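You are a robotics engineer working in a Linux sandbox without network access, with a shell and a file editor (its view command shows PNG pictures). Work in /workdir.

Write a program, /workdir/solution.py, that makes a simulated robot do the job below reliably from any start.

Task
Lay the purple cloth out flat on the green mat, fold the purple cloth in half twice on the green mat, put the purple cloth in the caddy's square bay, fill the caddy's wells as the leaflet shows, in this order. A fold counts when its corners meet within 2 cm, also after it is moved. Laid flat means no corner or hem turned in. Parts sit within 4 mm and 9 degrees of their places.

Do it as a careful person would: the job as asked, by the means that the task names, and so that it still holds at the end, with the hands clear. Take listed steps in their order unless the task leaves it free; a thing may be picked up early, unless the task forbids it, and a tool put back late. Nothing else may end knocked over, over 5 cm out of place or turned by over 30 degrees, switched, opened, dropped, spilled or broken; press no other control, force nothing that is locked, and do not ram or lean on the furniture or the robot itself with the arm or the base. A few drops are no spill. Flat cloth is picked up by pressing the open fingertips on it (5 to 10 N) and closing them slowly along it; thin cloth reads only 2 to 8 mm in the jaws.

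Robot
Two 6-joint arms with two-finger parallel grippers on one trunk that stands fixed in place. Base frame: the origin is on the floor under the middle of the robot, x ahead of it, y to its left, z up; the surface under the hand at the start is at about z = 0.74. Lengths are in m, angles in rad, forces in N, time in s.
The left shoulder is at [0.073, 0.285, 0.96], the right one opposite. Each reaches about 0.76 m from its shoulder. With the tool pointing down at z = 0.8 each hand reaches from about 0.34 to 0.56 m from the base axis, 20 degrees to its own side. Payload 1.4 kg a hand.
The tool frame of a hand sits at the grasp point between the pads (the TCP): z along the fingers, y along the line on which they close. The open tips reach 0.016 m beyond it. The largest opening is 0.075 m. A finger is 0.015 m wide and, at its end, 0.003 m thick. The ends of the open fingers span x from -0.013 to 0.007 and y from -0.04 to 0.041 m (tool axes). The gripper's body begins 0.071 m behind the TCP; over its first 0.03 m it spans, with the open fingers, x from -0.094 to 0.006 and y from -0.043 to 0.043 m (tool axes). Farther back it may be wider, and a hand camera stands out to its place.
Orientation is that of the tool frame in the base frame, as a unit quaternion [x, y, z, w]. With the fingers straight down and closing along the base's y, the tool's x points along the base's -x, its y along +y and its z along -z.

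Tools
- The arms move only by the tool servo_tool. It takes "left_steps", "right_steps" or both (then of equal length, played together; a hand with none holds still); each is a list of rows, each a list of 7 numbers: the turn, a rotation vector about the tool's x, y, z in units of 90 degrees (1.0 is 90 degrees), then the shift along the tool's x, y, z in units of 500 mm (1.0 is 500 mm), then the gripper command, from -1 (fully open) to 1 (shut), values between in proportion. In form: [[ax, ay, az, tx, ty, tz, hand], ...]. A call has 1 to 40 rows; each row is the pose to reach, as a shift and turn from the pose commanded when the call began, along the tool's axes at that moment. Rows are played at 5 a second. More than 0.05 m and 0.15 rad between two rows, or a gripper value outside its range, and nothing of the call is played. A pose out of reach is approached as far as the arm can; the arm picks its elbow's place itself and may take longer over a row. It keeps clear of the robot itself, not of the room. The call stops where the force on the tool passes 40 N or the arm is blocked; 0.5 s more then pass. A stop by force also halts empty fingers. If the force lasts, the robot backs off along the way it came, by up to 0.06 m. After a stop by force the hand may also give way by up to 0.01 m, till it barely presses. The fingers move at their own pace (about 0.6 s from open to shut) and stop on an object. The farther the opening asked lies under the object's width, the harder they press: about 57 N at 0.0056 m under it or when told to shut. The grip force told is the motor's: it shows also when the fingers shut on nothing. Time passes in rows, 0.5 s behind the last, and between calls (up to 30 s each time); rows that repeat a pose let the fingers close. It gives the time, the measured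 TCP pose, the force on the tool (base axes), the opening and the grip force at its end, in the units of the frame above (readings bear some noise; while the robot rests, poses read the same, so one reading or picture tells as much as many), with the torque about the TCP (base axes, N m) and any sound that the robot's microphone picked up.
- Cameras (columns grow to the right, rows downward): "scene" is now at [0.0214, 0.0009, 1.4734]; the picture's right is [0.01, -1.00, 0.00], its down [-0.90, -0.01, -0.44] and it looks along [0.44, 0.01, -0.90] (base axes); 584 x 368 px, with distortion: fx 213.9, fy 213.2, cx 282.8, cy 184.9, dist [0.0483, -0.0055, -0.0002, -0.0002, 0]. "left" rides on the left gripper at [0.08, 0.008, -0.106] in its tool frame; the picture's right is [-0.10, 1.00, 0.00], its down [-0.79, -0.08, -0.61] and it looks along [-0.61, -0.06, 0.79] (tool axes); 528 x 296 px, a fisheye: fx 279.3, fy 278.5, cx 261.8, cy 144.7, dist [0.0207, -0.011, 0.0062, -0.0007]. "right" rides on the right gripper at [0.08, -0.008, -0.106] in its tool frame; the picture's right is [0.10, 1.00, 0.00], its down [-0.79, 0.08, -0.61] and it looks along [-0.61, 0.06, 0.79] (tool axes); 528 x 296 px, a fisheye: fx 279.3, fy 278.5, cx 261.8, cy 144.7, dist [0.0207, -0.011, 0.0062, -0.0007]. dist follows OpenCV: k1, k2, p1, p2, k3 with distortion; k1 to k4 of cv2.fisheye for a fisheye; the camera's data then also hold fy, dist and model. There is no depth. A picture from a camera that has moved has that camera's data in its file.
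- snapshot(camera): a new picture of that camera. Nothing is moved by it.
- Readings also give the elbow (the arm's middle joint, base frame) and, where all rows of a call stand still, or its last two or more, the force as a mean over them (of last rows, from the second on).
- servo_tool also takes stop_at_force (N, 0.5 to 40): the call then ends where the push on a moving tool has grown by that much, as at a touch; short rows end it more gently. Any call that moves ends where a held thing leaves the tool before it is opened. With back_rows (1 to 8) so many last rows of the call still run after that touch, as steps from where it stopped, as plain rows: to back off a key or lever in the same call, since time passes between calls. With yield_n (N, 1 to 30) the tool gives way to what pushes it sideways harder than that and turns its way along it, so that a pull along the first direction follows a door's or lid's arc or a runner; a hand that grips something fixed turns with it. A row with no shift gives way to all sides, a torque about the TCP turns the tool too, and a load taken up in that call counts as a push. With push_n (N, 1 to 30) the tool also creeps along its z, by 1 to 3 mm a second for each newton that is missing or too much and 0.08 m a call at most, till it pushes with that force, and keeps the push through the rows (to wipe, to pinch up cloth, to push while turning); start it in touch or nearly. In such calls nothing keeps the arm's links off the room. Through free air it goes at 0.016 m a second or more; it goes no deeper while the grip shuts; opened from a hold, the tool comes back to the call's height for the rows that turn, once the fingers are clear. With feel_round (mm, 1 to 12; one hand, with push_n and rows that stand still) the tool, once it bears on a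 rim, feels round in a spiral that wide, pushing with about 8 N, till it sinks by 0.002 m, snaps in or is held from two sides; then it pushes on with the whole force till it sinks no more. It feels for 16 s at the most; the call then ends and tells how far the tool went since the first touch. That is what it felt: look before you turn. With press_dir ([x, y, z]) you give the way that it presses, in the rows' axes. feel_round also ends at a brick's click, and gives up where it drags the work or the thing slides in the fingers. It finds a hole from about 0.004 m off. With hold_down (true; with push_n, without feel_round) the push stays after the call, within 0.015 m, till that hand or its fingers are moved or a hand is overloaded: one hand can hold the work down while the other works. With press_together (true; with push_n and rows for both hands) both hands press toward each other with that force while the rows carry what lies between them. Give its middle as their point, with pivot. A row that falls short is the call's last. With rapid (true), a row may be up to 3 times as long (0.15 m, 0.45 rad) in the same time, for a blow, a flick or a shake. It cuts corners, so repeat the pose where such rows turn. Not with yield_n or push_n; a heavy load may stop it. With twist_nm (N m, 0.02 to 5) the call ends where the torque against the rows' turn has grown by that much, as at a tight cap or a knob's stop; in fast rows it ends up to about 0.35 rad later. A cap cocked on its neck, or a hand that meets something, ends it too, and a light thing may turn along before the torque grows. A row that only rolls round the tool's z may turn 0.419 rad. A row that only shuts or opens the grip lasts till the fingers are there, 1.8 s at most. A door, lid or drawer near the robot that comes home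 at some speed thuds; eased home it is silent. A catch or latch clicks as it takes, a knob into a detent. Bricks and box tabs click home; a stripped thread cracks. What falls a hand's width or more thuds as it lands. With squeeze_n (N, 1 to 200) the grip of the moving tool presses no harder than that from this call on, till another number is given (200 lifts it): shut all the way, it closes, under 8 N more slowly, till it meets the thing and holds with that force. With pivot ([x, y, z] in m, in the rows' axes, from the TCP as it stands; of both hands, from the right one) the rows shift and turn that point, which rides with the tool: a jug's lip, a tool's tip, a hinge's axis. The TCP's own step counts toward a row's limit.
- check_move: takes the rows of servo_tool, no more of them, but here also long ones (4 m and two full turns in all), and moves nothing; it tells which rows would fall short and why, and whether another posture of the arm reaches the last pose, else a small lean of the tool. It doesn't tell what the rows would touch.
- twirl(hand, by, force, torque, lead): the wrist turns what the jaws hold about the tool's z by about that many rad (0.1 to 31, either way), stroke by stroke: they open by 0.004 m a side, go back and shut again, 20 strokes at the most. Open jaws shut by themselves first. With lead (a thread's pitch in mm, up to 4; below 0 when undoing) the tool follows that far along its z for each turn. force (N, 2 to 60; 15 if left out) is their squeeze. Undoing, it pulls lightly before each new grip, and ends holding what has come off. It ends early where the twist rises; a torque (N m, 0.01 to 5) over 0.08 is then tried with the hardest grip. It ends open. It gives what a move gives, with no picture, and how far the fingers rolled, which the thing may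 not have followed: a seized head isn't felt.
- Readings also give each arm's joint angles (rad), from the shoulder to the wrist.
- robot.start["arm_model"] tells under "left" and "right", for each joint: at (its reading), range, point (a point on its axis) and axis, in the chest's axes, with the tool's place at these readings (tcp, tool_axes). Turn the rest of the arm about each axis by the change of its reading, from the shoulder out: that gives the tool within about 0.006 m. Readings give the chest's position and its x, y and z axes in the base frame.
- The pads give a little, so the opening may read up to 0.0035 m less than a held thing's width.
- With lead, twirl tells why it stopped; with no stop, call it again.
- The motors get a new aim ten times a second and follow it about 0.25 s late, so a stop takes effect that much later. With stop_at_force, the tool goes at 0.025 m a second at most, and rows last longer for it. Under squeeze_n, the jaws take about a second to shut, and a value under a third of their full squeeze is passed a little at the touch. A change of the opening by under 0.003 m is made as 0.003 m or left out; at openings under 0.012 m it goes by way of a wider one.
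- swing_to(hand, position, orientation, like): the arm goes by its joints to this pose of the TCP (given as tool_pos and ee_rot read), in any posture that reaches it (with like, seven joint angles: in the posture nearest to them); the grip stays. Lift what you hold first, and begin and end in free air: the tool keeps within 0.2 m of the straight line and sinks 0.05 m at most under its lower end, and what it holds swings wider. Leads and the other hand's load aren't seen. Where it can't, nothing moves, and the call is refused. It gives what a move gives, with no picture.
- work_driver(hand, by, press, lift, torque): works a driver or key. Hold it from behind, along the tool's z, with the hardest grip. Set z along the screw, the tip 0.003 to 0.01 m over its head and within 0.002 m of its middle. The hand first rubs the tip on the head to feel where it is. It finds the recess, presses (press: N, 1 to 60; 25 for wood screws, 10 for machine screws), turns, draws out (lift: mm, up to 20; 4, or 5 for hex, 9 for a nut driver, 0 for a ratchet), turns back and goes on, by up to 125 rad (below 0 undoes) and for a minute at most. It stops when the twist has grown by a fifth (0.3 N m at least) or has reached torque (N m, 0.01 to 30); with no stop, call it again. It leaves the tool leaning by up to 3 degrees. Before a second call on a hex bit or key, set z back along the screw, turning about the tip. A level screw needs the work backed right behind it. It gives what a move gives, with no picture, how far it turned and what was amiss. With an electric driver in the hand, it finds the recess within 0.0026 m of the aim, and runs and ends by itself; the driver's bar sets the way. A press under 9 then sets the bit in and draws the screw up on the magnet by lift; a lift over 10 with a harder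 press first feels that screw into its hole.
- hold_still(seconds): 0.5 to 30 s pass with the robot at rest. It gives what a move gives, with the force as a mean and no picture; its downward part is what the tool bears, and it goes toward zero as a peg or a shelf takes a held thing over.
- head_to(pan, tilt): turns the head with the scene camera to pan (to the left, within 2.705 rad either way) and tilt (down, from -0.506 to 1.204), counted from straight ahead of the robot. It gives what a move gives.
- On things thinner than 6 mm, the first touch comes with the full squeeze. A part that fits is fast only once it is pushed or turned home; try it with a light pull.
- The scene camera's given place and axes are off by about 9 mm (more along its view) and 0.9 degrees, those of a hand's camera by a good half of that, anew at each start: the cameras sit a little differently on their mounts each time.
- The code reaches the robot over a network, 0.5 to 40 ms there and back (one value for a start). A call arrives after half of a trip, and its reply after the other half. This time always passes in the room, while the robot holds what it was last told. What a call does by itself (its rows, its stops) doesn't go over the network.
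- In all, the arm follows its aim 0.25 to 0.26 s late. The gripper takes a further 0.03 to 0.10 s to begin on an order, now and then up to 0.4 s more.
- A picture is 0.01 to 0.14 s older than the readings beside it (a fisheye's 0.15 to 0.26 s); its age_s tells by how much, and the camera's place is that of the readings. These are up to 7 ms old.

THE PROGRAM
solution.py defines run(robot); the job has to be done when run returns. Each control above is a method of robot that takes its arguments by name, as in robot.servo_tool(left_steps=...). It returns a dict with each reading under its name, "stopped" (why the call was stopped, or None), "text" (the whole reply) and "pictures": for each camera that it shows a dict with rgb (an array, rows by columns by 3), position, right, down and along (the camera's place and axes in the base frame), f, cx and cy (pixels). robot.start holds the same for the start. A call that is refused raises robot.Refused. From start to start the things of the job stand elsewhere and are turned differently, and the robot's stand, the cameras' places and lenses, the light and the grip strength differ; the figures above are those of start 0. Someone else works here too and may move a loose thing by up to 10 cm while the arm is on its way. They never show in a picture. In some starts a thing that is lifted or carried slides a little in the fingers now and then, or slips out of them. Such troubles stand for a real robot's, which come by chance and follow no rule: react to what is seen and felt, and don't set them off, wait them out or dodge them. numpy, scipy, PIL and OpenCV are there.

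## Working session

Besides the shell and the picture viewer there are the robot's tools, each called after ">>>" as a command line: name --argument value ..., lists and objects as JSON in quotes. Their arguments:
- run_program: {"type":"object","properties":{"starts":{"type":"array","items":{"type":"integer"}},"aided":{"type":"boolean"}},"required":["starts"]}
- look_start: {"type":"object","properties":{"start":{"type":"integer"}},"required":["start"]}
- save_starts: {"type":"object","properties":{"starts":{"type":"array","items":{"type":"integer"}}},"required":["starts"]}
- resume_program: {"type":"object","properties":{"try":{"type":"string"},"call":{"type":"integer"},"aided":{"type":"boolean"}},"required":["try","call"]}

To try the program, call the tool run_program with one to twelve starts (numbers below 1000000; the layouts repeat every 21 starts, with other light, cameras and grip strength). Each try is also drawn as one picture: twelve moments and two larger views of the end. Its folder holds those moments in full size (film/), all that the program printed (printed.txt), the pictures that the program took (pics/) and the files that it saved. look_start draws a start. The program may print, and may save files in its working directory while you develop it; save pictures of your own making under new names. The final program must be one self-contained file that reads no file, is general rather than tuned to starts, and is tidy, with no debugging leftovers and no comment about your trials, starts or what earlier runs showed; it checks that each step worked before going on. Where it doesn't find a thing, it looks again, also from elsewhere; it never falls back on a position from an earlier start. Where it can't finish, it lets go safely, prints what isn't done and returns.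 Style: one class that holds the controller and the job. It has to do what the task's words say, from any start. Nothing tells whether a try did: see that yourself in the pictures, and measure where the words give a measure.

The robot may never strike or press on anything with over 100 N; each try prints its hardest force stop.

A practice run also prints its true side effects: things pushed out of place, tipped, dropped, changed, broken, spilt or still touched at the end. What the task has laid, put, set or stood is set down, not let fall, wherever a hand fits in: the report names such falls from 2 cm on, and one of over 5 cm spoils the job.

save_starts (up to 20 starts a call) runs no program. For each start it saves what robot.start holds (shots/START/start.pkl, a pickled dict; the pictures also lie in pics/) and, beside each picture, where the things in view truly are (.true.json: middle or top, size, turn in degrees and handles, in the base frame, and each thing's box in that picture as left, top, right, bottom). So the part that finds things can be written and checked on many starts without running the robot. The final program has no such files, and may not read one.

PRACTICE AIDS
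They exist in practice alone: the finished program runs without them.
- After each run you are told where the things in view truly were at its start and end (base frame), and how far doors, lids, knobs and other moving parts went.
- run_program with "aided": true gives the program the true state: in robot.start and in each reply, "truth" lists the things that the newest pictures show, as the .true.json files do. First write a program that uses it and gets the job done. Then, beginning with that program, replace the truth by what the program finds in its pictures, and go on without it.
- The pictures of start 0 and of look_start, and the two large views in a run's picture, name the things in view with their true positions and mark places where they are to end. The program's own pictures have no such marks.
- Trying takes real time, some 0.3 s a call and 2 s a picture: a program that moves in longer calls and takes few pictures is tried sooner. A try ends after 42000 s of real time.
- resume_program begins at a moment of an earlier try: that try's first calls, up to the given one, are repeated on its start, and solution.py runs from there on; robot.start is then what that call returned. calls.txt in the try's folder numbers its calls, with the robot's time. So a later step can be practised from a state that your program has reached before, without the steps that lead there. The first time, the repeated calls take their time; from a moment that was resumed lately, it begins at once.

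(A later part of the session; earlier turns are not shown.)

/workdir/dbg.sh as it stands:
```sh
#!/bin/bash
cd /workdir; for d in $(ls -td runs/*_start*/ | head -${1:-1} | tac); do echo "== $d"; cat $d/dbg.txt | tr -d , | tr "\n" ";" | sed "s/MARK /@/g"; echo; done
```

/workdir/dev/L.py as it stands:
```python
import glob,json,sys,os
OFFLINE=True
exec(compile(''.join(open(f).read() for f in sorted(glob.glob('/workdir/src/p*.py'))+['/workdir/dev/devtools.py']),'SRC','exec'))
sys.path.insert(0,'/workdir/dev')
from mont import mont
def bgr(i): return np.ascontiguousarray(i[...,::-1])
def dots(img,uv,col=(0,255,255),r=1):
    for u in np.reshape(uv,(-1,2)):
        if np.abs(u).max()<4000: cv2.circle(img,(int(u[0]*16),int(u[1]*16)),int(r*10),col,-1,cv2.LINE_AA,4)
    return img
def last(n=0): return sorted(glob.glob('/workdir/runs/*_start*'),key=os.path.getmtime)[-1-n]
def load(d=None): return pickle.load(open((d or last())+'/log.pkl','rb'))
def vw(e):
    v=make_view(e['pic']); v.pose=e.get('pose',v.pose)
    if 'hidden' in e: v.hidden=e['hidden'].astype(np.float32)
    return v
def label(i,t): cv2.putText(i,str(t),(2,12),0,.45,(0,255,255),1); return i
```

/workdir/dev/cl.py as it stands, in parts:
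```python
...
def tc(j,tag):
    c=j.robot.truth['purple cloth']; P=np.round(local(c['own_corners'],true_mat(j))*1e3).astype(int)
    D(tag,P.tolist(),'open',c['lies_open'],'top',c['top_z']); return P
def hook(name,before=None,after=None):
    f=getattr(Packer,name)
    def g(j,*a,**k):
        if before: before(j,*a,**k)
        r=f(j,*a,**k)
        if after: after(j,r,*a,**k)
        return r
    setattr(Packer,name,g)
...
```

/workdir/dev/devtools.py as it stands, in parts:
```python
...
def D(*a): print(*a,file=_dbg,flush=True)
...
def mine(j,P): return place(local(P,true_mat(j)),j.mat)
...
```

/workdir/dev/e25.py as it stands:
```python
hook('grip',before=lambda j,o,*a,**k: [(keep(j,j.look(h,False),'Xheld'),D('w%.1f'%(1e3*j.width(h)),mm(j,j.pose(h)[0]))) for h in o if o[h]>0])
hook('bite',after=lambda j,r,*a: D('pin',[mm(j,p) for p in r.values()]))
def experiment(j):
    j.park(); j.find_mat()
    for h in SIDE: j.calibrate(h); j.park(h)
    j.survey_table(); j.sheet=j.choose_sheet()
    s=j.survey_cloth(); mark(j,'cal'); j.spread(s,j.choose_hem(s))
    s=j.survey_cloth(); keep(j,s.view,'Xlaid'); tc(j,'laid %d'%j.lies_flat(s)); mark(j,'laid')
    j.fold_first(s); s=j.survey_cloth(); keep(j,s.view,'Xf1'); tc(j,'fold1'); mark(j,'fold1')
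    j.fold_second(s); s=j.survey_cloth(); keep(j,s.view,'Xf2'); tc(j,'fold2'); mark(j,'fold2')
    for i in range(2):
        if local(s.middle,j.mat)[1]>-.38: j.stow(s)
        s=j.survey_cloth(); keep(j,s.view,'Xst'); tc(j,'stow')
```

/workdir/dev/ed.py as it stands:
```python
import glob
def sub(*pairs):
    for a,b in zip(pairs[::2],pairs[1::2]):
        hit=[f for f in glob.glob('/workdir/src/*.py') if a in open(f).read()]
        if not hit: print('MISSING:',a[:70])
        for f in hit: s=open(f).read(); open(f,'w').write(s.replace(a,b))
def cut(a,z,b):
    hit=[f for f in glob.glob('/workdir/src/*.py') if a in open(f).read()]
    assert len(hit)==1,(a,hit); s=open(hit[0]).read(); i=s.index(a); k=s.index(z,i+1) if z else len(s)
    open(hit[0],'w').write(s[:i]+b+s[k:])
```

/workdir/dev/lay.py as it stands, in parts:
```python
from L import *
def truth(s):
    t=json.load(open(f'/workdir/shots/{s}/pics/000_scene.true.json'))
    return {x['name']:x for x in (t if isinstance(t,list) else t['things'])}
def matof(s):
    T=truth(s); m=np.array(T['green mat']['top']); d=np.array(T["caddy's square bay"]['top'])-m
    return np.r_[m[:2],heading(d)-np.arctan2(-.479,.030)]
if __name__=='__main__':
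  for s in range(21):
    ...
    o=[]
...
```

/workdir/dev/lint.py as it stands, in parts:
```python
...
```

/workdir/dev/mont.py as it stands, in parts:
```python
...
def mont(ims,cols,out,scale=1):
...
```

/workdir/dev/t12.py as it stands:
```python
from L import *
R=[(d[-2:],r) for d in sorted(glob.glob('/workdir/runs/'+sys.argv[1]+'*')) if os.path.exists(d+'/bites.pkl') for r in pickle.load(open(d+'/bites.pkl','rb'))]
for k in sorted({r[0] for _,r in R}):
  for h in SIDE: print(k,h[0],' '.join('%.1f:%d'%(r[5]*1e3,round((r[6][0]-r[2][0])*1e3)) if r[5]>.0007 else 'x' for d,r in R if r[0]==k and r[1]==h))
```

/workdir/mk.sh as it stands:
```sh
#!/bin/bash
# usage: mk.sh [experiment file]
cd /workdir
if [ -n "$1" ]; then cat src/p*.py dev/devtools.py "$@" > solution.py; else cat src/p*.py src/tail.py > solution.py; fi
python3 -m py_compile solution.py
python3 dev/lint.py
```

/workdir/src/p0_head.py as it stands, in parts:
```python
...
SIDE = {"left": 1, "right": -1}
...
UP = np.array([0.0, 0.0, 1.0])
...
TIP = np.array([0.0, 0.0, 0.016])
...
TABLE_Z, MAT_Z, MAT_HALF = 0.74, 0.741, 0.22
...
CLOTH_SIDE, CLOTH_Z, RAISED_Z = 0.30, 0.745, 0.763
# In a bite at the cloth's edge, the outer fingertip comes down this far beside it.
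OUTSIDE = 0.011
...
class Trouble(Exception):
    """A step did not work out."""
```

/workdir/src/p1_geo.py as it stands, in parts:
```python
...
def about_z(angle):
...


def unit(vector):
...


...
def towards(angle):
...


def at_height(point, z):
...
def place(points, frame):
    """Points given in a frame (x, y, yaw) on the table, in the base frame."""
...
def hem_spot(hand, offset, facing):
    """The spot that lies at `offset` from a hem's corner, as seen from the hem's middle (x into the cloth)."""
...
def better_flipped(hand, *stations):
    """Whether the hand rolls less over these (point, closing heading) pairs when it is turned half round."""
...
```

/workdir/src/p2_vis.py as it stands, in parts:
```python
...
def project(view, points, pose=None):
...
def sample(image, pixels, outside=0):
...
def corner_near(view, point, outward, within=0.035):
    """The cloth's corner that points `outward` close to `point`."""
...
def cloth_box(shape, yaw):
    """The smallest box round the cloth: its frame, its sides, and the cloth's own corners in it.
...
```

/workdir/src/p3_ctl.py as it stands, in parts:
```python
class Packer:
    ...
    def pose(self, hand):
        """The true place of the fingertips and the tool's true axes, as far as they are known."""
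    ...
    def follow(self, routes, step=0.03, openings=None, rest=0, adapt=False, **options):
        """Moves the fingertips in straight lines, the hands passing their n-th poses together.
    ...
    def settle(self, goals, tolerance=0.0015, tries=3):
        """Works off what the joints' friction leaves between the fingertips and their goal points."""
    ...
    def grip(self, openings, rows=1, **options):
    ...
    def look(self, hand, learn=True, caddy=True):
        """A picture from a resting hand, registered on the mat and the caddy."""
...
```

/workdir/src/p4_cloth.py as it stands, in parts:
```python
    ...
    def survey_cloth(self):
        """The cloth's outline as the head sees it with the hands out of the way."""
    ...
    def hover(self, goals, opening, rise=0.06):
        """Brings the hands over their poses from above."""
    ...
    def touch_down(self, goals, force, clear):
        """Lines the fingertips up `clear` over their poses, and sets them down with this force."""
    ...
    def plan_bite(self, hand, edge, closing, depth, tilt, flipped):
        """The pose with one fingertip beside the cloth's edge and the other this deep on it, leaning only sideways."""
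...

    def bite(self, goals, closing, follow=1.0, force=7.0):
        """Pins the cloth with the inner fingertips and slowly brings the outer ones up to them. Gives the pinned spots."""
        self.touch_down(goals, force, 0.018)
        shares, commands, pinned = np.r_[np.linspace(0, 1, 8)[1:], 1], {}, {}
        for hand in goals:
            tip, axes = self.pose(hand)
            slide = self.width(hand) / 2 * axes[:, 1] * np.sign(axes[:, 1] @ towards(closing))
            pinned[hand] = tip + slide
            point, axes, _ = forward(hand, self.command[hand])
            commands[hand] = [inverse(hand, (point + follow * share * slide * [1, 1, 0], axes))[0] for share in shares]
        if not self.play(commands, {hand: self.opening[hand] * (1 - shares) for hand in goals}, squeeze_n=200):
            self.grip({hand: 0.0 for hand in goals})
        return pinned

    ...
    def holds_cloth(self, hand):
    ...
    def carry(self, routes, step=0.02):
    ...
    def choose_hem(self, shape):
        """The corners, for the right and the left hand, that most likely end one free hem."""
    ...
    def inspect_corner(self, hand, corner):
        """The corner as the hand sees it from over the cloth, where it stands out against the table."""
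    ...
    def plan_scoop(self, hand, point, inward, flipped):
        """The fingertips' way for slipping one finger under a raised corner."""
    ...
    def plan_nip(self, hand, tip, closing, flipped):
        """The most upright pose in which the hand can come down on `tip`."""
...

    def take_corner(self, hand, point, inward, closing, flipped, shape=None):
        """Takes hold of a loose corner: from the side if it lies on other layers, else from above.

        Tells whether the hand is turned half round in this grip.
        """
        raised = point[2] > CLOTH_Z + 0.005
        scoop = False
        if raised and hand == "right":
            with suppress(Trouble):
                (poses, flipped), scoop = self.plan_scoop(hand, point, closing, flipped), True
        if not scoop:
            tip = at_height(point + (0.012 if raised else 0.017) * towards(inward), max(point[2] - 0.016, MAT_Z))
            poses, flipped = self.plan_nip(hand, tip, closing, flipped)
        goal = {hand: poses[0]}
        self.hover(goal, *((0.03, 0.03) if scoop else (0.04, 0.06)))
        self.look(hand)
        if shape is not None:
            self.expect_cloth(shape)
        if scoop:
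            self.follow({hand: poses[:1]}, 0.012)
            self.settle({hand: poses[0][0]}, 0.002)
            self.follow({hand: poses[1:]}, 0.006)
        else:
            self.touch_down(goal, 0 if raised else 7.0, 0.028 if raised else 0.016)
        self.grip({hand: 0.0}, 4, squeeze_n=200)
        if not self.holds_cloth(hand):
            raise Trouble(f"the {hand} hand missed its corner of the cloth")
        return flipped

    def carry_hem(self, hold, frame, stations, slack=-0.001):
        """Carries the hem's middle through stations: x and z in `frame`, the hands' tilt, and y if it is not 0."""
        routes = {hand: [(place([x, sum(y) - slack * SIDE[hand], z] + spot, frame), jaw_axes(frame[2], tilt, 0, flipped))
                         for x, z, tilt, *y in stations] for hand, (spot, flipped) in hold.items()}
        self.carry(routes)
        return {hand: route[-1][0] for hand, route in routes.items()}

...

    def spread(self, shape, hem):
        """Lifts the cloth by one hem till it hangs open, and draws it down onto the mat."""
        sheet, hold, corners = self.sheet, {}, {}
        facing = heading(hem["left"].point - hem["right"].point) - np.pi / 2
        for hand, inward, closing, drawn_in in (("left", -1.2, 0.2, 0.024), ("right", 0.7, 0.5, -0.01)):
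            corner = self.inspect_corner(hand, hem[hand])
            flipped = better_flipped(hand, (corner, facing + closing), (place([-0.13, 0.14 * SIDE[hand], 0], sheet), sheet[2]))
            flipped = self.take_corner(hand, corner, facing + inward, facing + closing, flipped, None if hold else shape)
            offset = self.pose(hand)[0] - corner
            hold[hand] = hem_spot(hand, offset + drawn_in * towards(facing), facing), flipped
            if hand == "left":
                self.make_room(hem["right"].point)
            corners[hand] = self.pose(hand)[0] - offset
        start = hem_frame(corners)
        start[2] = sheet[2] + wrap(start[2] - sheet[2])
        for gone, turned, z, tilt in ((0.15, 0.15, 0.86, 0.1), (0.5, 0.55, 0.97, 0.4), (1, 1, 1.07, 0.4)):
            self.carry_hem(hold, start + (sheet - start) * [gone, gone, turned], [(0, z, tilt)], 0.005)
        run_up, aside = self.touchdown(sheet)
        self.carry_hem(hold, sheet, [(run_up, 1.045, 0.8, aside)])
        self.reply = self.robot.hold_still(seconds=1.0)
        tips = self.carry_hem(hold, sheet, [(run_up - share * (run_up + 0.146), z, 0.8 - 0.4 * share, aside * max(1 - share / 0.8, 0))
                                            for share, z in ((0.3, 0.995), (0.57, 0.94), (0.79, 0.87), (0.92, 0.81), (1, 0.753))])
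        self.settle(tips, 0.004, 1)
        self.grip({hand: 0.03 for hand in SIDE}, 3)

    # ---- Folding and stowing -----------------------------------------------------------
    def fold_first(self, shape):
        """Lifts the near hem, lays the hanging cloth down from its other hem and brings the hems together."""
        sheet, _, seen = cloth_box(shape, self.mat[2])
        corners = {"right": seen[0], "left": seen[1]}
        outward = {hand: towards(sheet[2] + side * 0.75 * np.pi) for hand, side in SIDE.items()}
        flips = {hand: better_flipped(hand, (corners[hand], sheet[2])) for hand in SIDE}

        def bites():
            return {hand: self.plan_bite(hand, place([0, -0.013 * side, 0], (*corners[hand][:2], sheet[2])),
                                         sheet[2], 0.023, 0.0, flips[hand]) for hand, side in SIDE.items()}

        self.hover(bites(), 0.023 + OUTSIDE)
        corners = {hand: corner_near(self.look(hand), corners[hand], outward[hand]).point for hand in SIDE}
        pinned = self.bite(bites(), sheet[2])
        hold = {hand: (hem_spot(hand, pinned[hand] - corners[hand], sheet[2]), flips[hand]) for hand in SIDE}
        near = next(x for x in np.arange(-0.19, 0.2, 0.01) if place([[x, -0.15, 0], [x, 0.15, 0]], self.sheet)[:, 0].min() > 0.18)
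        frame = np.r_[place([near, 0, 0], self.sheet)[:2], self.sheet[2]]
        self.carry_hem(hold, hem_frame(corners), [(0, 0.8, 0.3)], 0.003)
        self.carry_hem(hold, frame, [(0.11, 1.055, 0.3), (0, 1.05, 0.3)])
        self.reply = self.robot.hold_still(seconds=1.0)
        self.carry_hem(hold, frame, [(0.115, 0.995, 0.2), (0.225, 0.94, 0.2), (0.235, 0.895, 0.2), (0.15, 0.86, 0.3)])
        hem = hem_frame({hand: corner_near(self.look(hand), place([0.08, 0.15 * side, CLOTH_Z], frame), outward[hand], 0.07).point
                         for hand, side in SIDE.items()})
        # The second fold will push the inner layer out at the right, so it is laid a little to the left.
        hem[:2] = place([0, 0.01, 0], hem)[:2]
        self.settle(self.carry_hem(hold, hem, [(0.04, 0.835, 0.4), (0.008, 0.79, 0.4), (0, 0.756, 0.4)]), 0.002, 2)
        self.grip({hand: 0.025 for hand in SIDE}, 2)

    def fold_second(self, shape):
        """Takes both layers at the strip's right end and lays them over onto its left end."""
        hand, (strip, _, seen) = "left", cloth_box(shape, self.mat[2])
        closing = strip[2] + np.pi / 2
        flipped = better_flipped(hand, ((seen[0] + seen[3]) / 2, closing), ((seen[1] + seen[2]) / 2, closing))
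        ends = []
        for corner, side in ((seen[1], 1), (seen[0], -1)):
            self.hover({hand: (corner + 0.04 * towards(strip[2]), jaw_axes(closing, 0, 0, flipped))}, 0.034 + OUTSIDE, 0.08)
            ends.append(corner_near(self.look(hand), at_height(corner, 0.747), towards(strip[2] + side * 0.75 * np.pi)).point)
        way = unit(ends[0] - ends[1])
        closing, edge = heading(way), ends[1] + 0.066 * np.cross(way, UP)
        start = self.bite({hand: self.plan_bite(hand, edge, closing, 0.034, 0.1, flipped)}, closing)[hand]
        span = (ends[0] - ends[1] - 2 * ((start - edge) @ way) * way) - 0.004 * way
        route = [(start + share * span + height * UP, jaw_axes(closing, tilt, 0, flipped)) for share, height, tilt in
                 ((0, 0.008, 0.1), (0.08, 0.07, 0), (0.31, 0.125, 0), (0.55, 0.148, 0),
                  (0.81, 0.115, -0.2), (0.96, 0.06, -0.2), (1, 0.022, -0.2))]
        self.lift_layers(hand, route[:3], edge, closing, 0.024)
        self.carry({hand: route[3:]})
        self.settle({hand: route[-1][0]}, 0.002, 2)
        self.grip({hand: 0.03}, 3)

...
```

>>> run_program --starts '[1,4,14,15,16,20]' --aided true

```text
start 1: the program ran to its end; ended at 359 s after 286 calls; force stops 0; side effects: none; picture: runs/049_start1/film.png
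truly, at the start (base frame, m): purple cloth middle [0.424, -0.207, 0.749], its own corners [[0.522, -0.254, 0.762], [0.242, -0.185, 0.766], [0.299, -0.187, 0.748], [0.587, -0.154, 0.743]], 43% lying open; green mat top [0.443, 0.087, 0.741], turned -84.0 degrees; caddy's square bay top [0.526, -0.386, 0.745], turned -84.0 degrees; wax tin middle [0.265, -0.42, 0.76], turned 27.0 degrees; chrome paste tin middle [0.364, -0.424, 0.76], turned 151.0 degrees; alloy polish bottle middle [0.278, -0.541, 0.782], turned 158.0 degrees; touch-up paint bottle middle [0.348, -0.5, 0.77], turned -160.0 degrees; visor spray bottle middle [0.312, -0.651, 0.785], turned 33.0 degrees; saddle soap bottle middle [0.374, -0.335, 0.78], turned 28.0 degrees; spoke brush middle [0.405, -0.608, 0.777], turned 71.0 degrees
truly, at the end (base frame, m): purple cloth middle [0.462, 0.116, 0.745], its own corners [[0.317, -0.043, 0.761], [0.304, 0.245, 0.751], [0.598, 0.276, 0.744], [0.602, -0.024, 0.744]], 97% lying open; green mat top [0.443, 0.087, 0.741], turned -84.0 degrees; orange t-shirt middle [0.257, 0.456, 0.778], its own corners (two of the hem, then the upper outer ends) [[0.184, 0.448, 0.741], [0.253, 0.469, 0.741], [0.321, 0.368, 0.741], [0.198, 0.534, 0.741]], the middle of its top edge [0.336, 0.455, 0.747], 19% lying open; folded yellow t-shirt middle [0.486, 0.492, 0.771], turned -82.0 degrees; folded blue t-shirt middle [0.498, 0.486, 0.75], turned -85.0 degrees

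start 4: the program ran to its end; ended at 423 s after 322 calls; force stops 1, the hardest at 43 N; side effects: none; picture: runs/049_start4/film.png
truly, at the start (base frame, m): purple cloth middle [0.485, 0.067, 0.749], its own corners [[0.561, -0.01, 0.762], [0.322, 0.151, 0.766], [0.375, 0.129, 0.748], [0.656, 0.061, 0.743]], 43% lying open; green mat top [0.604, 0.336, 0.741], turned -104.0 degrees; caddy's square bay top [0.519, -0.136, 0.745], turned -104.0 degrees; wax tin middle [0.35, -0.135, 0.76], turned 37.0 degrees; chrome paste tin middle [0.296, -0.302, 0.76], turned -45.0 degrees; alloy polish bottle middle [0.336, -0.237, 0.782], turned -118.0 degrees; touch-up paint bottle middle [0.283, -0.121, 0.77], turned 80.0 degrees; visor spray bottle middle [0.225, -0.309, 0.785], turned 80.0 degrees; saddle soap bottle middle [0.289, -0.025, 0.78], turned -131.0 degrees; spoke brush middle [0.202, -0.25, 0.777], turned 137.0 degrees; caddy middle [0.504, -0.195, 0.755], turned -104.0 degrees
truly, at the end (base frame, m): purple cloth middle [0.541, 0.303, 0.745], its own corners [[0.366, 0.179, 0.754], [0.411, 0.466, 0.755], [0.704, 0.424, 0.744], [0.657, 0.129, 0.744]], 100% lying open; green mat top [0.604, 0.336, 0.741], turned -104.0 degrees; orange t-shirt middle [0.558, 0.747, 0.778], its own corners (two of the hem, then the upper outer ends) [[0.486, 0.765, 0.741], [0.559, 0.761, 0.741], [0.587, 0.642, 0.741], [0.529, 0.84, 0.741]], the middle of its top edge [0.632, 0.719, 0.747], 19% lying open; folded yellow t-shirt middle [0.785, 0.702, 0.771], turned -103.0 degrees; folded blue t-shirt middle [0.794, 0.692, 0.75], turned -105.0 degrees

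start 14: the program ran to its end; ended at 392 s after 314 calls; force stops 0; side effects: none; picture: runs/049_start14/film.png
truly, at the start (base frame, m): purple cloth middle [0.511, 0.047, 0.749], its own corners [[0.604, -0.008, 0.762], [0.332, 0.086, 0.766], [0.388, 0.079, 0.748], [0.678, 0.085, 0.743]], 43% lying open; green mat top [0.557, 0.338, 0.741], turned -89.0 degrees; caddy's square bay top [0.596, -0.14, 0.745], turned -89.0 degrees; wax tin middle [0.418, -0.08, 0.76], turned -17.0 degrees; chrome paste tin middle [0.442, -0.241, 0.76], turned 85.0 degrees; alloy polish bottle middle [0.447, -0.323, 0.782], turned -72.0 degrees; touch-up paint bottle middle [0.341, -0.212, 0.77], turned 87.0 degrees; visor spray bottle middle [0.353, -0.359, 0.785], turned 80.0 degrees; saddle soap bottle middle [0.401, -0.165, 0.78], turned -20.0 degrees; spoke brush middle [0.331, -0.023, 0.777], turned 53.0 degrees; caddy middle [0.597, -0.201, 0.755], turned -89.0 degrees
truly, at the end (base frame, m): purple cloth middle [0.499, 0.292, 0.745], its own corners [[0.359, 0.132, 0.747], [0.341, 0.428, 0.752], [0.633, 0.446, 0.744], [0.644, 0.146, 0.744]], 99% lying open; green mat top [0.557, 0.338, 0.741], turned -89.0 degrees; spoke brush middle [0.331, -0.023, 0.777], turned 53.0 degrees; orange t-shirt middle [0.406, 0.723, 0.778], its own corners (two of the hem, then the upper outer ends) [[0.332, 0.722, 0.741], [0.403, 0.737, 0.741], [0.461, 0.63, 0.741], [0.354, 0.806, 0.741]], the middle of its top edge [0.485, 0.715, 0.747], 19% lying open; folded yellow t-shirt middle [0.637, 0.738, 0.771], turned -88.0 degrees; folded blue t-shirt middle [0.648, 0.731, 0.75], turned -90.0 degrees

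start 15: the program ran to its end; ended at 406 s after 327 calls; force stops 0; side effects: none; picture: runs/049_start15/film.png
truly, at the start (base frame, m): purple cloth middle [0.52, 0.054, 0.749], its own corners [[0.604, -0.013, 0.762], [0.348, 0.118, 0.766], [0.402, 0.103, 0.748], [0.69, 0.069, 0.743]], 43% lying open; green mat top [0.606, 0.336, 0.741], turned -97.0 degrees; caddy's square bay top [0.577, -0.143, 0.745], turned -97.0 degrees; wax tin middle [0.334, -0.17, 0.76], turned -175.0 degrees; chrome paste tin middle [0.393, -0.343, 0.76], turned -31.0 degrees; alloy polish bottle middle [0.401, -0.262, 0.782], turned 119.0 degrees; touch-up paint bottle middle [0.326, -0.303, 0.77], turned -99.0 degrees; visor spray bottle middle [0.313, -0.243, 0.785], turned 140.0 degrees; saddle soap bottle middle [0.358, -0.074, 0.78], turned 42.0 degrees; spoke brush middle [0.417, -0.145, 0.777], turned -44.0 degrees; caddy middle [0.57, -0.203, 0.755], turned -97.0 degrees
truly, at the end (base frame, m): purple cloth middle [0.551, 0.295, 0.745], its own corners [[0.38, 0.161, 0.745], [0.416, 0.453, 0.755], [0.71, 0.424, 0.744], [0.667, 0.128, 0.744]], 99% lying open; green mat top [0.606, 0.336, 0.741], turned -97.0 degrees; orange t-shirt middle [0.51, 0.739, 0.778], its own corners (two of the hem, then the upper outer ends) [[0.437, 0.747, 0.741], [0.509, 0.752, 0.741], [0.552, 0.638, 0.741], [0.471, 0.828, 0.741]], the middle of its top edge [0.587, 0.719, 0.747], 19% lying open; folded yellow t-shirt middle [0.742, 0.721, 0.771], turned -96.0 degrees; folded blue t-shirt middle [0.752, 0.712, 0.75], turned -98.0 degrees

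start 16: the program ran to its end; ended at 375 s after 305 calls; force stops 0; side effects: none; picture: runs/049_start16/film.png
truly, at the start (base frame, m): purple cloth middle [0.491, -0.181, 0.749], its own corners [[0.589, -0.226, 0.762], [0.309, -0.16, 0.766], [0.366, -0.162, 0.748], [0.654, -0.126, 0.743]], 43% lying open; green mat top [0.507, 0.113, 0.741], turned -83.0 degrees; caddy's square bay top [0.595, -0.359, 0.745], turned -83.0 degrees; wax tin middle [0.443, -0.525, 0.76], turned 32.0 degrees; chrome paste tin middle [0.366, -0.461, 0.76], turned -83.0 degrees; alloy polish bottle middle [0.317, -0.226, 0.782], turned -176.0 degrees; touch-up paint bottle middle [0.447, -0.423, 0.77], turned -144.0 degrees; visor spray bottle middle [0.449, -0.604, 0.785], turned -143.0 degrees; saddle soap bottle middle [0.365, -0.397, 0.78], turned 143.0 degrees; spoke brush middle [0.441, -0.335, 0.777], turned 30.0 degrees
truly, at the end (base frame, m): purple cloth middle [0.504, 0.139, 0.744], its own corners [[0.359, -0.023, 0.744], [0.342, 0.268, 0.751], [0.631, 0.298, 0.744], [0.656, -0.001, 0.744]], 100% lying open; green mat top [0.507, 0.113, 0.741], turned -83.0 degrees; orange t-shirt middle [0.318, 0.481, 0.778], its own corners (two of the hem, then the upper outer ends) [[0.245, 0.472, 0.741], [0.314, 0.494, 0.741], [0.382, 0.393, 0.741], [0.258, 0.558, 0.741]], the middle of its top edge [0.397, 0.48, 0.747], 19% lying open; folded yellow t-shirt middle [0.547, 0.519, 0.771], turned -82.0 degrees; folded blue t-shirt middle [0.558, 0.513, 0.75], turned -84.0 degrees

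start 20: the program ran to its end; ended at 81 s after 54 calls; force stops 0; side effects: pk cloth is still touched; picture: runs/049_start20/film.png
truly, at the start (base frame, m): purple cloth middle [0.516, -0.191, 0.749], its own corners [[0.617, -0.229, 0.762], [0.333, -0.183, 0.766], [0.389, -0.181, 0.748], [0.674, -0.124, 0.743]], 43% lying open; green mat top [0.511, 0.104, 0.741], turned -79.0 degrees; caddy's square bay top [0.631, -0.36, 0.745], turned -79.0 degrees; wax tin middle [0.493, -0.434, 0.76], turned -71.0 degrees; chrome paste tin middle [0.487, -0.528, 0.76], turned -114.0 degrees; alloy polish bottle middle [0.471, -0.35, 0.782], turned 72.0 degrees; touch-up paint bottle middle [0.429, -0.458, 0.77], turned 133.0 degrees; visor spray bottle middle [0.402, -0.535, 0.785], turned 51.0 degrees; saddle soap bottle middle [0.359, -0.311, 0.78], turned 93.0 degrees; spoke brush middle [0.479, -0.604, 0.777], turned 114.0 degrees
truly, at the end (base frame, m): purple cloth middle [0.515, -0.189, 0.749], its own corners [[0.616, -0.229, 0.762], [0.335, -0.173, 0.743], [0.39, -0.177, 0.748], [0.674, -0.125, 0.744]], 43% lying open; green mat top [0.511, 0.104, 0.741], turned -79.0 degrees; caddy's square bay top [0.631, -0.36, 0.745], turned -79.0 degrees; wax tin middle [0.493, -0.434, 0.76], turned -71.0 degrees; chrome paste tin middle [0.487, -0.528, 0.76], turned -114.0 degrees; alloy polish bottle middle [0.471, -0.35, 0.782], turned 72.0 degrees; touch-up paint bottle middle [0.429, -0.458, 0.77], turned 133.0 degrees; visor spray bottle middle [0.402, -0.535, 0.785], turned 51.0 degrees; saddle soap bottle middle [0.359, -0.311, 0.78], turned 93.0 degrees; spoke brush middle [0.479, -0.604, 0.777], turned 114.0 degrees; caddy middle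 [0.643, -0.42, 0.755], turned -79.0 degrees
```

```bash
cd /workdir; ./dbg.sh 6 | cut -c1-700; cd dev; python3 t12.py 049
```

```text
== runs/049_start20/
EXC Trouble('the left hand missed its corner of the cloth') ['experiment:1452' 'spread:1286' 'take_corner:1260'];@end 50 t 78;
== runs/049_start1/
laid 1 [[-121 -126 744] [-108 172 747] [177 179 744] [181 -121 744]] open 1.0 top 0.758;@laid 74 t 132;!143 4 (right hand): the held thing left the tool;@end 282 t 356;
== runs/049_start16/
laid 1 [[-150 -127 744] [-135 166 747] [162 166 744] [149 -134 744]] open 0.99 top 0.749;@laid 75 t 131;!105 4 (right hand): the held thing left the tool;!122 6 (right hand): the held thing left the tool;!155 3 (right hand): the held thing left the tool;!262 4 (right hand): the held thing left the tool;!279 4 (right hand): the held thing left the tool;@end 301 t 372;
== runs/049_start15/
laid 1 [[-189 -198 748] [-194 90 747] [103 95 744] [111 -206 744]] open 1.0 top 0.748;@laid 74 t 134;!124 5 (right hand): the held thing left the tool;!177 5 (right hand): the held thing left the tool;!194 6 (right hand): the held thing left the tool;!252 4 (right hand): the held thing left the tool;@end 323 t 403;
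== runs/049_start14/
laid 1 [[-190 -195 746] [-201 92 752] [93 107 744] [111 -193 744]] open 0.98 top 0.752;@laid 76 t 142;@end 310 t 389;
== runs/049_start4/
laid 1 [[-183 -198 744] [-198 89 747] [99 110 744] [118 -190 744]] open 0.99 top 0.75;@laid 75 t 140;!172 6 (left hand): the held thing left the tool;!191 7 (left hand): the force on the tool passed its limit at 43 N (the readings are from after the stop);!261 5 (left hand): the held thing left the tool;!312 3 (left hand): the held thing left the tool;@end 318 t 421;
0 l 2.2:-7 x 2.5:-5 2.5:-3 2.7:-8 2.4:-5 2.3:-10 3.0:-1 2.4:-3 3.2:15
0 r x 2.5:-4 3.1:-9 2.5:1 1.7:-8 2.4:-5 x 0.8:5 2.8:-1 2.6:-1
1 l 2.5:-2 2.2:-2 2.2:-6 2.2:-5 3.2:-7 2.4:-4 2.3:-10 2.7:1 2.4:-10 2.0:1
1 r 2.5:-7 2.5:3 2.2:-2 2.5:4 2.6:-8 2.2:3 2.3:-7 3.0:-2 4.4:-11 2.8:-2
2 l x 2.2:-2 2.2:-5 2.5:-1 2.4:-6 2.4:-8 2.3:-11 2.3:-7 2.2:-3 x
2 r x 2.2:-3 2.2:1 3.4:-16 x x x x 2.4:-4 2.6:0
3 l x 2.2:-4 2.2:-9 2.2:0 2.6:-6 2.7:-7 3.0:-3 2.7:0 2.4:1 2.4:12
3 r x 3.4:0 2.2:-11 3.4:2 2.6:-8 1.4:-8 3.0:-2 x 4.0:0 3.2:3
4 l x x 2.8:-8 2.8:-3 1.4:-10 1.9:-10 2.7:-9 2.7:0 2.4:-4 2.2:5
4 r x 2.0:-4 2.2:-4 2.5:8 x x x x 2.8:-5 2.4:-2
5 l 2.2:-8 2.5:1 2.8:-5 2.5:-4 1.9:-15 2.4:-7 2.7:-14 2.7:-2 2.6:-5 2.2:2
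5 r x 2.5:6 3.1:4 2.5:-1 x x x x 2.6:-3 2.8:-1
6 l 2.2:-2 2.2:-2 2.8:-8 2.8:0 2.4:-9 2.4:-6 2.7:-6 2.3:-2 2.2:-12 2.8:8
6 r 2.5:-5 2.5:1 3.1:-6 2.0:-23 x x 2.3:-9 2.3:-1 2.4:-12 3.2:-2
```

```bash
cd /workdir/dev; cat > t13.py <<'EOF'
from lay import *
ims=[]
for d in sorted(glob.glob('/workdir/runs/04[89]_*')):
    L=load(d); s=int(d.split('start')[1]); tm=matof(s)
    e=[e for e in L if 'inspect_corner l' in e.get('tag','')][0]; v=vw(e); mat=e['mat']
    B=place([-.23,-.247,.766],mat); c=corner_near(v,at_height(B,RAISED_Z),towards(mat[2]+2.9))
    e2=[e for e in L if 'take_corner l' in e.get('tag','')][0]; p,R=e2['tool']
    print(s,((c.point-B)@about_z(mat[2])*1e3).round(),round(c.share,2),'hover',((p+R@TIP-B)@about_z(mat[2])*1e3).round(),'y',(R[:,1]@about_z(mat[2])).round(2),'z',(R[:,2]@about_z(mat[2])).round(2))
    if s in(20,16):
      for q in (e,e2): v=vw(q); i=dots(bgr(v.rgb),project(v,B),r=2); dots(i,project(v,c.point),(0,0,255),2); ims.append(np.ascontiguousarray(i[::-1,::-1]))
mont(ims,2,'/workdir/view/a.png',1.2)
EOF
python3 t13.py
```

```text
12 [ 3. 15. -3.] 0.28 hover [12. 17. 37.] y [ 0.19  0.98 -0.09] z [-0.02 -0.09 -1.  ]
17 [ 3.  7. -3.] 0.27 hover [10.  8. 39.] y [0.17 0.99 0.01] z [-0.01  0.01 -1.  ]
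8 [ 4.  9. -3.] 0.27 hover [13. 11. 40.] y [0.39 0.92 0.  ] z [-0.01  0.01 -1.  ]
9 [ 5. 12. -3.] 0.29 hover [14. 13. 38.] y [0.21 0.98 0.01] z [-0.    0.01 -1.  ]
1 [ 5. 18. -3.] 0.28 hover [17. 17. 41.] y [ 0.19  0.98 -0.05] z [-0.03 -0.05 -1.  ]
14 [ 5. 10. -3.] 0.28 hover [12. 11. 41.] y [0.17 0.98 0.  ] z [-0.01  0.01 -1.  ]
15 [ 4.  9. -3.] 0.27 hover [11.  9. 37.] y [0.16 0.99 0.01] z [-0.01  0.01 -1.  ]
16 [ 3. 14. -3.] 0.28 hover [14. 17. 40.] y [ 0.19  0.98 -0.05] z [ 0.08 -0.06 -0.99]
20 [ 4. 20. -3.] 0.3 hover [14. 18. 42.] y [ 0.19  0.97 -0.13] z [ 0.19 -0.17 -0.97]
4 [ 2.  5. -3.] 0.28 hover [11.  3. 39.] y [ 0.19  0.98 -0.  ] z [-0.01 -0.   -1.  ]
```

View /workdir/view/a.png

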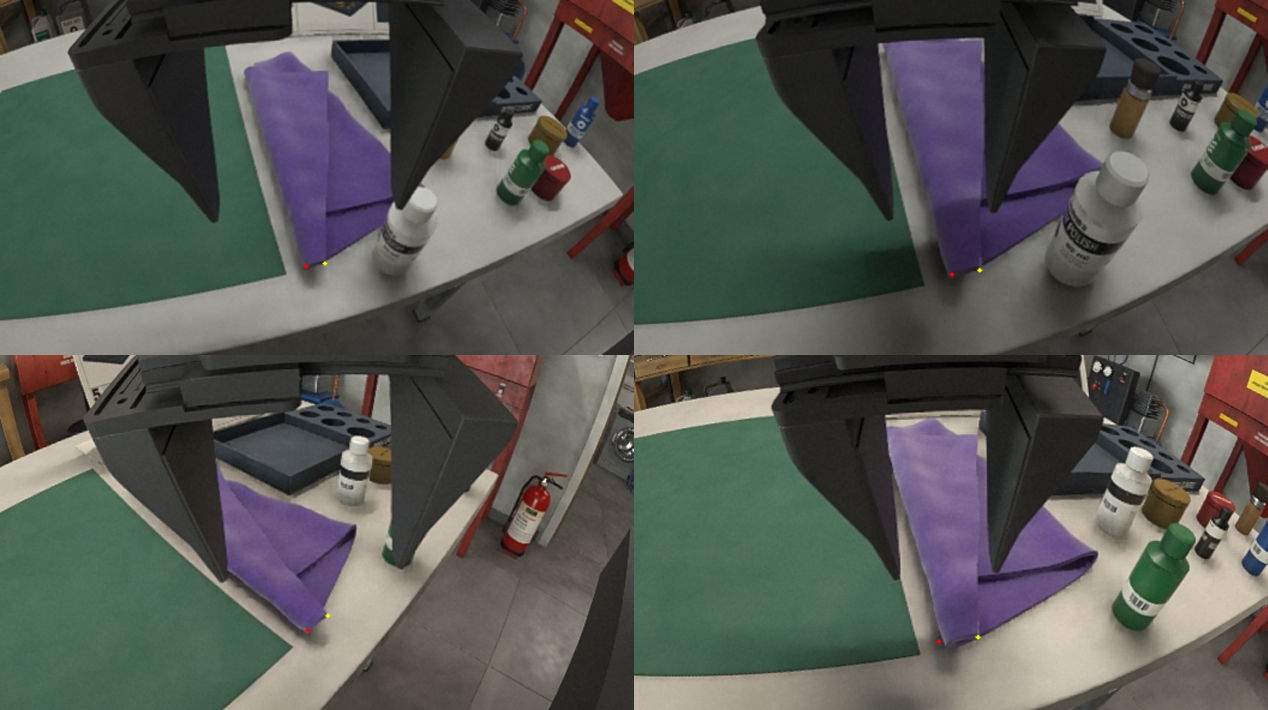

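```bash
cd /workdir/dev; python3 - <<'EOF'
from ed import *
sub("    def bite(self, goals, closing, follow=1.0, force=7.0):","    def bite(self, goals, closing, follow=1.0):","self.touch_down(goals, force, 0.018)","self.touch_down(goals, 7.0, 0.018)")
cut("    def take_corner","    def carry_hem",'''    def scoop_corner(self, hand, poses):
        """Slips one finger under a corner that lies on other layers, and shuts the other on it."""
        self.hover({hand: poses[0]}, 0.03, 0.03)
        self.look(hand)
        self.follow({hand: poses[:1]}, 0.012)
        self.settle({hand: poses[0][0]}, 0.002)
        self.follow({hand: poses[1:]}, 0.006)
        self.grip({hand: 0.0}, 4, squeeze_n=200)

    def nip_corner(self, hand, pose, raised):
        """Takes a corner from above, with the fingers centred on the cloth's tip if that stands up."""
        tip, axes = pose
        self.hover({hand: pose}, 0.042)
        view, offsets = self.look(hand), np.outer(np.arange(-0.03, 0.031, 0.001), unit(axes[:, 1] * [1, 1, 0]))
        across = sample(view.purple, project(view, tip + 0.01 * UP + offsets))
        if across.sum() < 6:
            raise Trouble("a corner of the cloth is not where it was expected")
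        tip = tip + raised * across @ offsets / across.sum()
        self.touch_down({hand: (tip, axes)}, 0 if raised else 7.0, 0.028)
        self.grip({hand: 0.0}, 4, squeeze_n=200)

    def take_corner(self, hand, corner, facing, gently):
        """Takes hold of a hem's corner. Gives the fingertips' offset from it, their spot on the hem and the hand's flip."""
        inward, closing, drawn_in = {"left": (-1.2, 0.2, 0.024), "right": (0.7, 0.5, -0.01)}[hand]
        point = self.inspect_corner(hand, corner)
        raised, offset = point[2] > CLOTH_Z + 0.005, None
        flipped = better_flipped(hand, (point, facing + closing), (place([-0.13, 0.14 * SIDE[hand], 0], self.sheet), self.sheet[2]))
        if raised and hand == "right":
            with suppress(Trouble):
                poses, flipped = self.plan_scoop(hand, point, facing + closing, flipped)
                self.scoop_corner(hand, poses)
                offset = self.pose(hand)[0] - point
        if offset is None:
            raised = raised and (gently or hand == "right")
            offset = (0.012 if raised else 0.017) * towards(facing + inward)
            tip = at_height(point + offset, RAISED_Z - 0.016 if raised else MAT_Z)
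            poses, flipped = self.plan_nip(hand, tip, facing + closing, flipped)
            self.nip_corner(hand, poses[0], raised)
        if not self.holds_cloth(hand):
            raise Trouble(f"the {hand} hand missed its corner of the cloth")
        return offset, hem_spot(hand, offset + drawn_in * towards(facing), facing), flipped

''')
cut("        for hand, inward, closing, drawn_in in","            if hand == \"left\":\n                self.make_room",'''        for hand in SIDE:
            offset, *hold[hand] = self.take_corner(hand, hem[hand], facing, gently)
''')
sub("def spread(self, shape, hem):","def spread(self, hem, gently=True):")
cut("    def fold_first","        near = next(",'''    def draw_away(self, shape):
        """Draws the flat cloth by its far hem till the left hand has room at its near corner."""
        sheet, _, seen = cloth_box(shape, self.mat[2])
        edge, closing = seen[2] + 0.22 * (seen[3] - seen[2]), sheet[2] + np.pi
        goal = {"left": self.plan_bite("left", edge, closing, 0.023, 0.0, better_flipped("left", (edge, closing)))}
        self.hover(goal, 0.023 + OUTSIDE)
        self.bite(goal, closing, 0)
        tip, axes = self.pose("left")
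        shift = (NEAREST_CORNER + 0.02 - seen[1][0]) * towards(sheet[2] / 2)
        self.carry({"left": [(tip + 0.015 * UP, axes), (tip + 0.012 * UP + shift, axes)]}, 0.012)
        self.grip({"left": 0.025}, 2)

    def fold_first(self, shape):
        """Lifts the near hem, lays the hanging cloth down from its other hem and brings the hems together."""
        sheet, _, seen = cloth_box(shape, self.mat[2])
        corners = {"right": seen[0], "left": seen[1]}
        outward = {hand: towards(sheet[2] + side * 0.75 * np.pi) for hand, side in SIDE.items()}
        flips = {hand: better_flipped(hand, (corners[hand], sheet[2] + 0.1 * side)) for hand, side in SIDE.items()}

        def bites():
            return {hand: self.plan_bite(hand, place([0, -0.012 * side, 0], (*corners[hand][:2], sheet[2])),
                                         sheet[2], 0.02, 0.0, flips[hand]) for hand, side in SIDE.items()}

        self.hover(bites(), 0.02 + OUTSIDE)
        corners = {hand: corner_near(self.look(hand), corners[hand], outward[hand]).point for hand in SIDE}
        pinned = self.bite(bites(), sheet[2], 0)
        hold = {hand: (hem_spot(hand, pinned[hand] - corners[hand], sheet[2]) - [0.004, 0, 0], flips[hand]) for hand in SIDE}
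''')
sub("sheet[2] + 0.1 * side)) for hand, side in SIDE.items()}","sheet[2])) for hand in SIDE}",
"[:, 0].min() > 0.18)","[:, 0].min() > 0.19)",
"# In a bite at","# The least x at which an upright hand can pinch a hem beside the robot's shoulder plate.\nNEAREST_CORNER = 0.228\n# In a bite at",
"place([0, 0.01, 0], hem)","place([0, 0.007, 0], hem)",
"(corner + 0.04 * towards(strip[2]), jaw_axes","(corner - 0.005 * towards(strip[2]), jaw_axes")
s=open('e25.py').read().replace("j.spread(s,j.choose_hem(s))","j.spread(j.choose_hem(s))").replace("    j.fold_first(s);","    if cloth_box(s,j.mat[2])[2][1][0]<NEAREST_CORNER: j.draw_away(s); s=j.survey_cloth(); tc(j,'drawn')\n    j.fold_first(s);")
s=s.replace("hook('bite'","""_cn=corner_near
def corner_near(v,*a):
    c=_cn(v,*a); j=JOB[0]; P=mine(j,j.robot.truth['purple cloth']['own_corners']); d=(c.point-P)@about_z(j.mat[2]); k=np.linalg.norm(d,axis=1).argmin()
    D('c%s %d %d'%('ABCD'[k],*(d[k,:2]*1e3).round())); return c
JOB=[]; hook('__init__',after=lambda j,*a: JOB.append(j))
hook('bite'""")
open('e25.py','w').write(s)
EOF
cd ..; ./mk.sh dev/cl.py dev/e25.py
```

```text
(no output)
```

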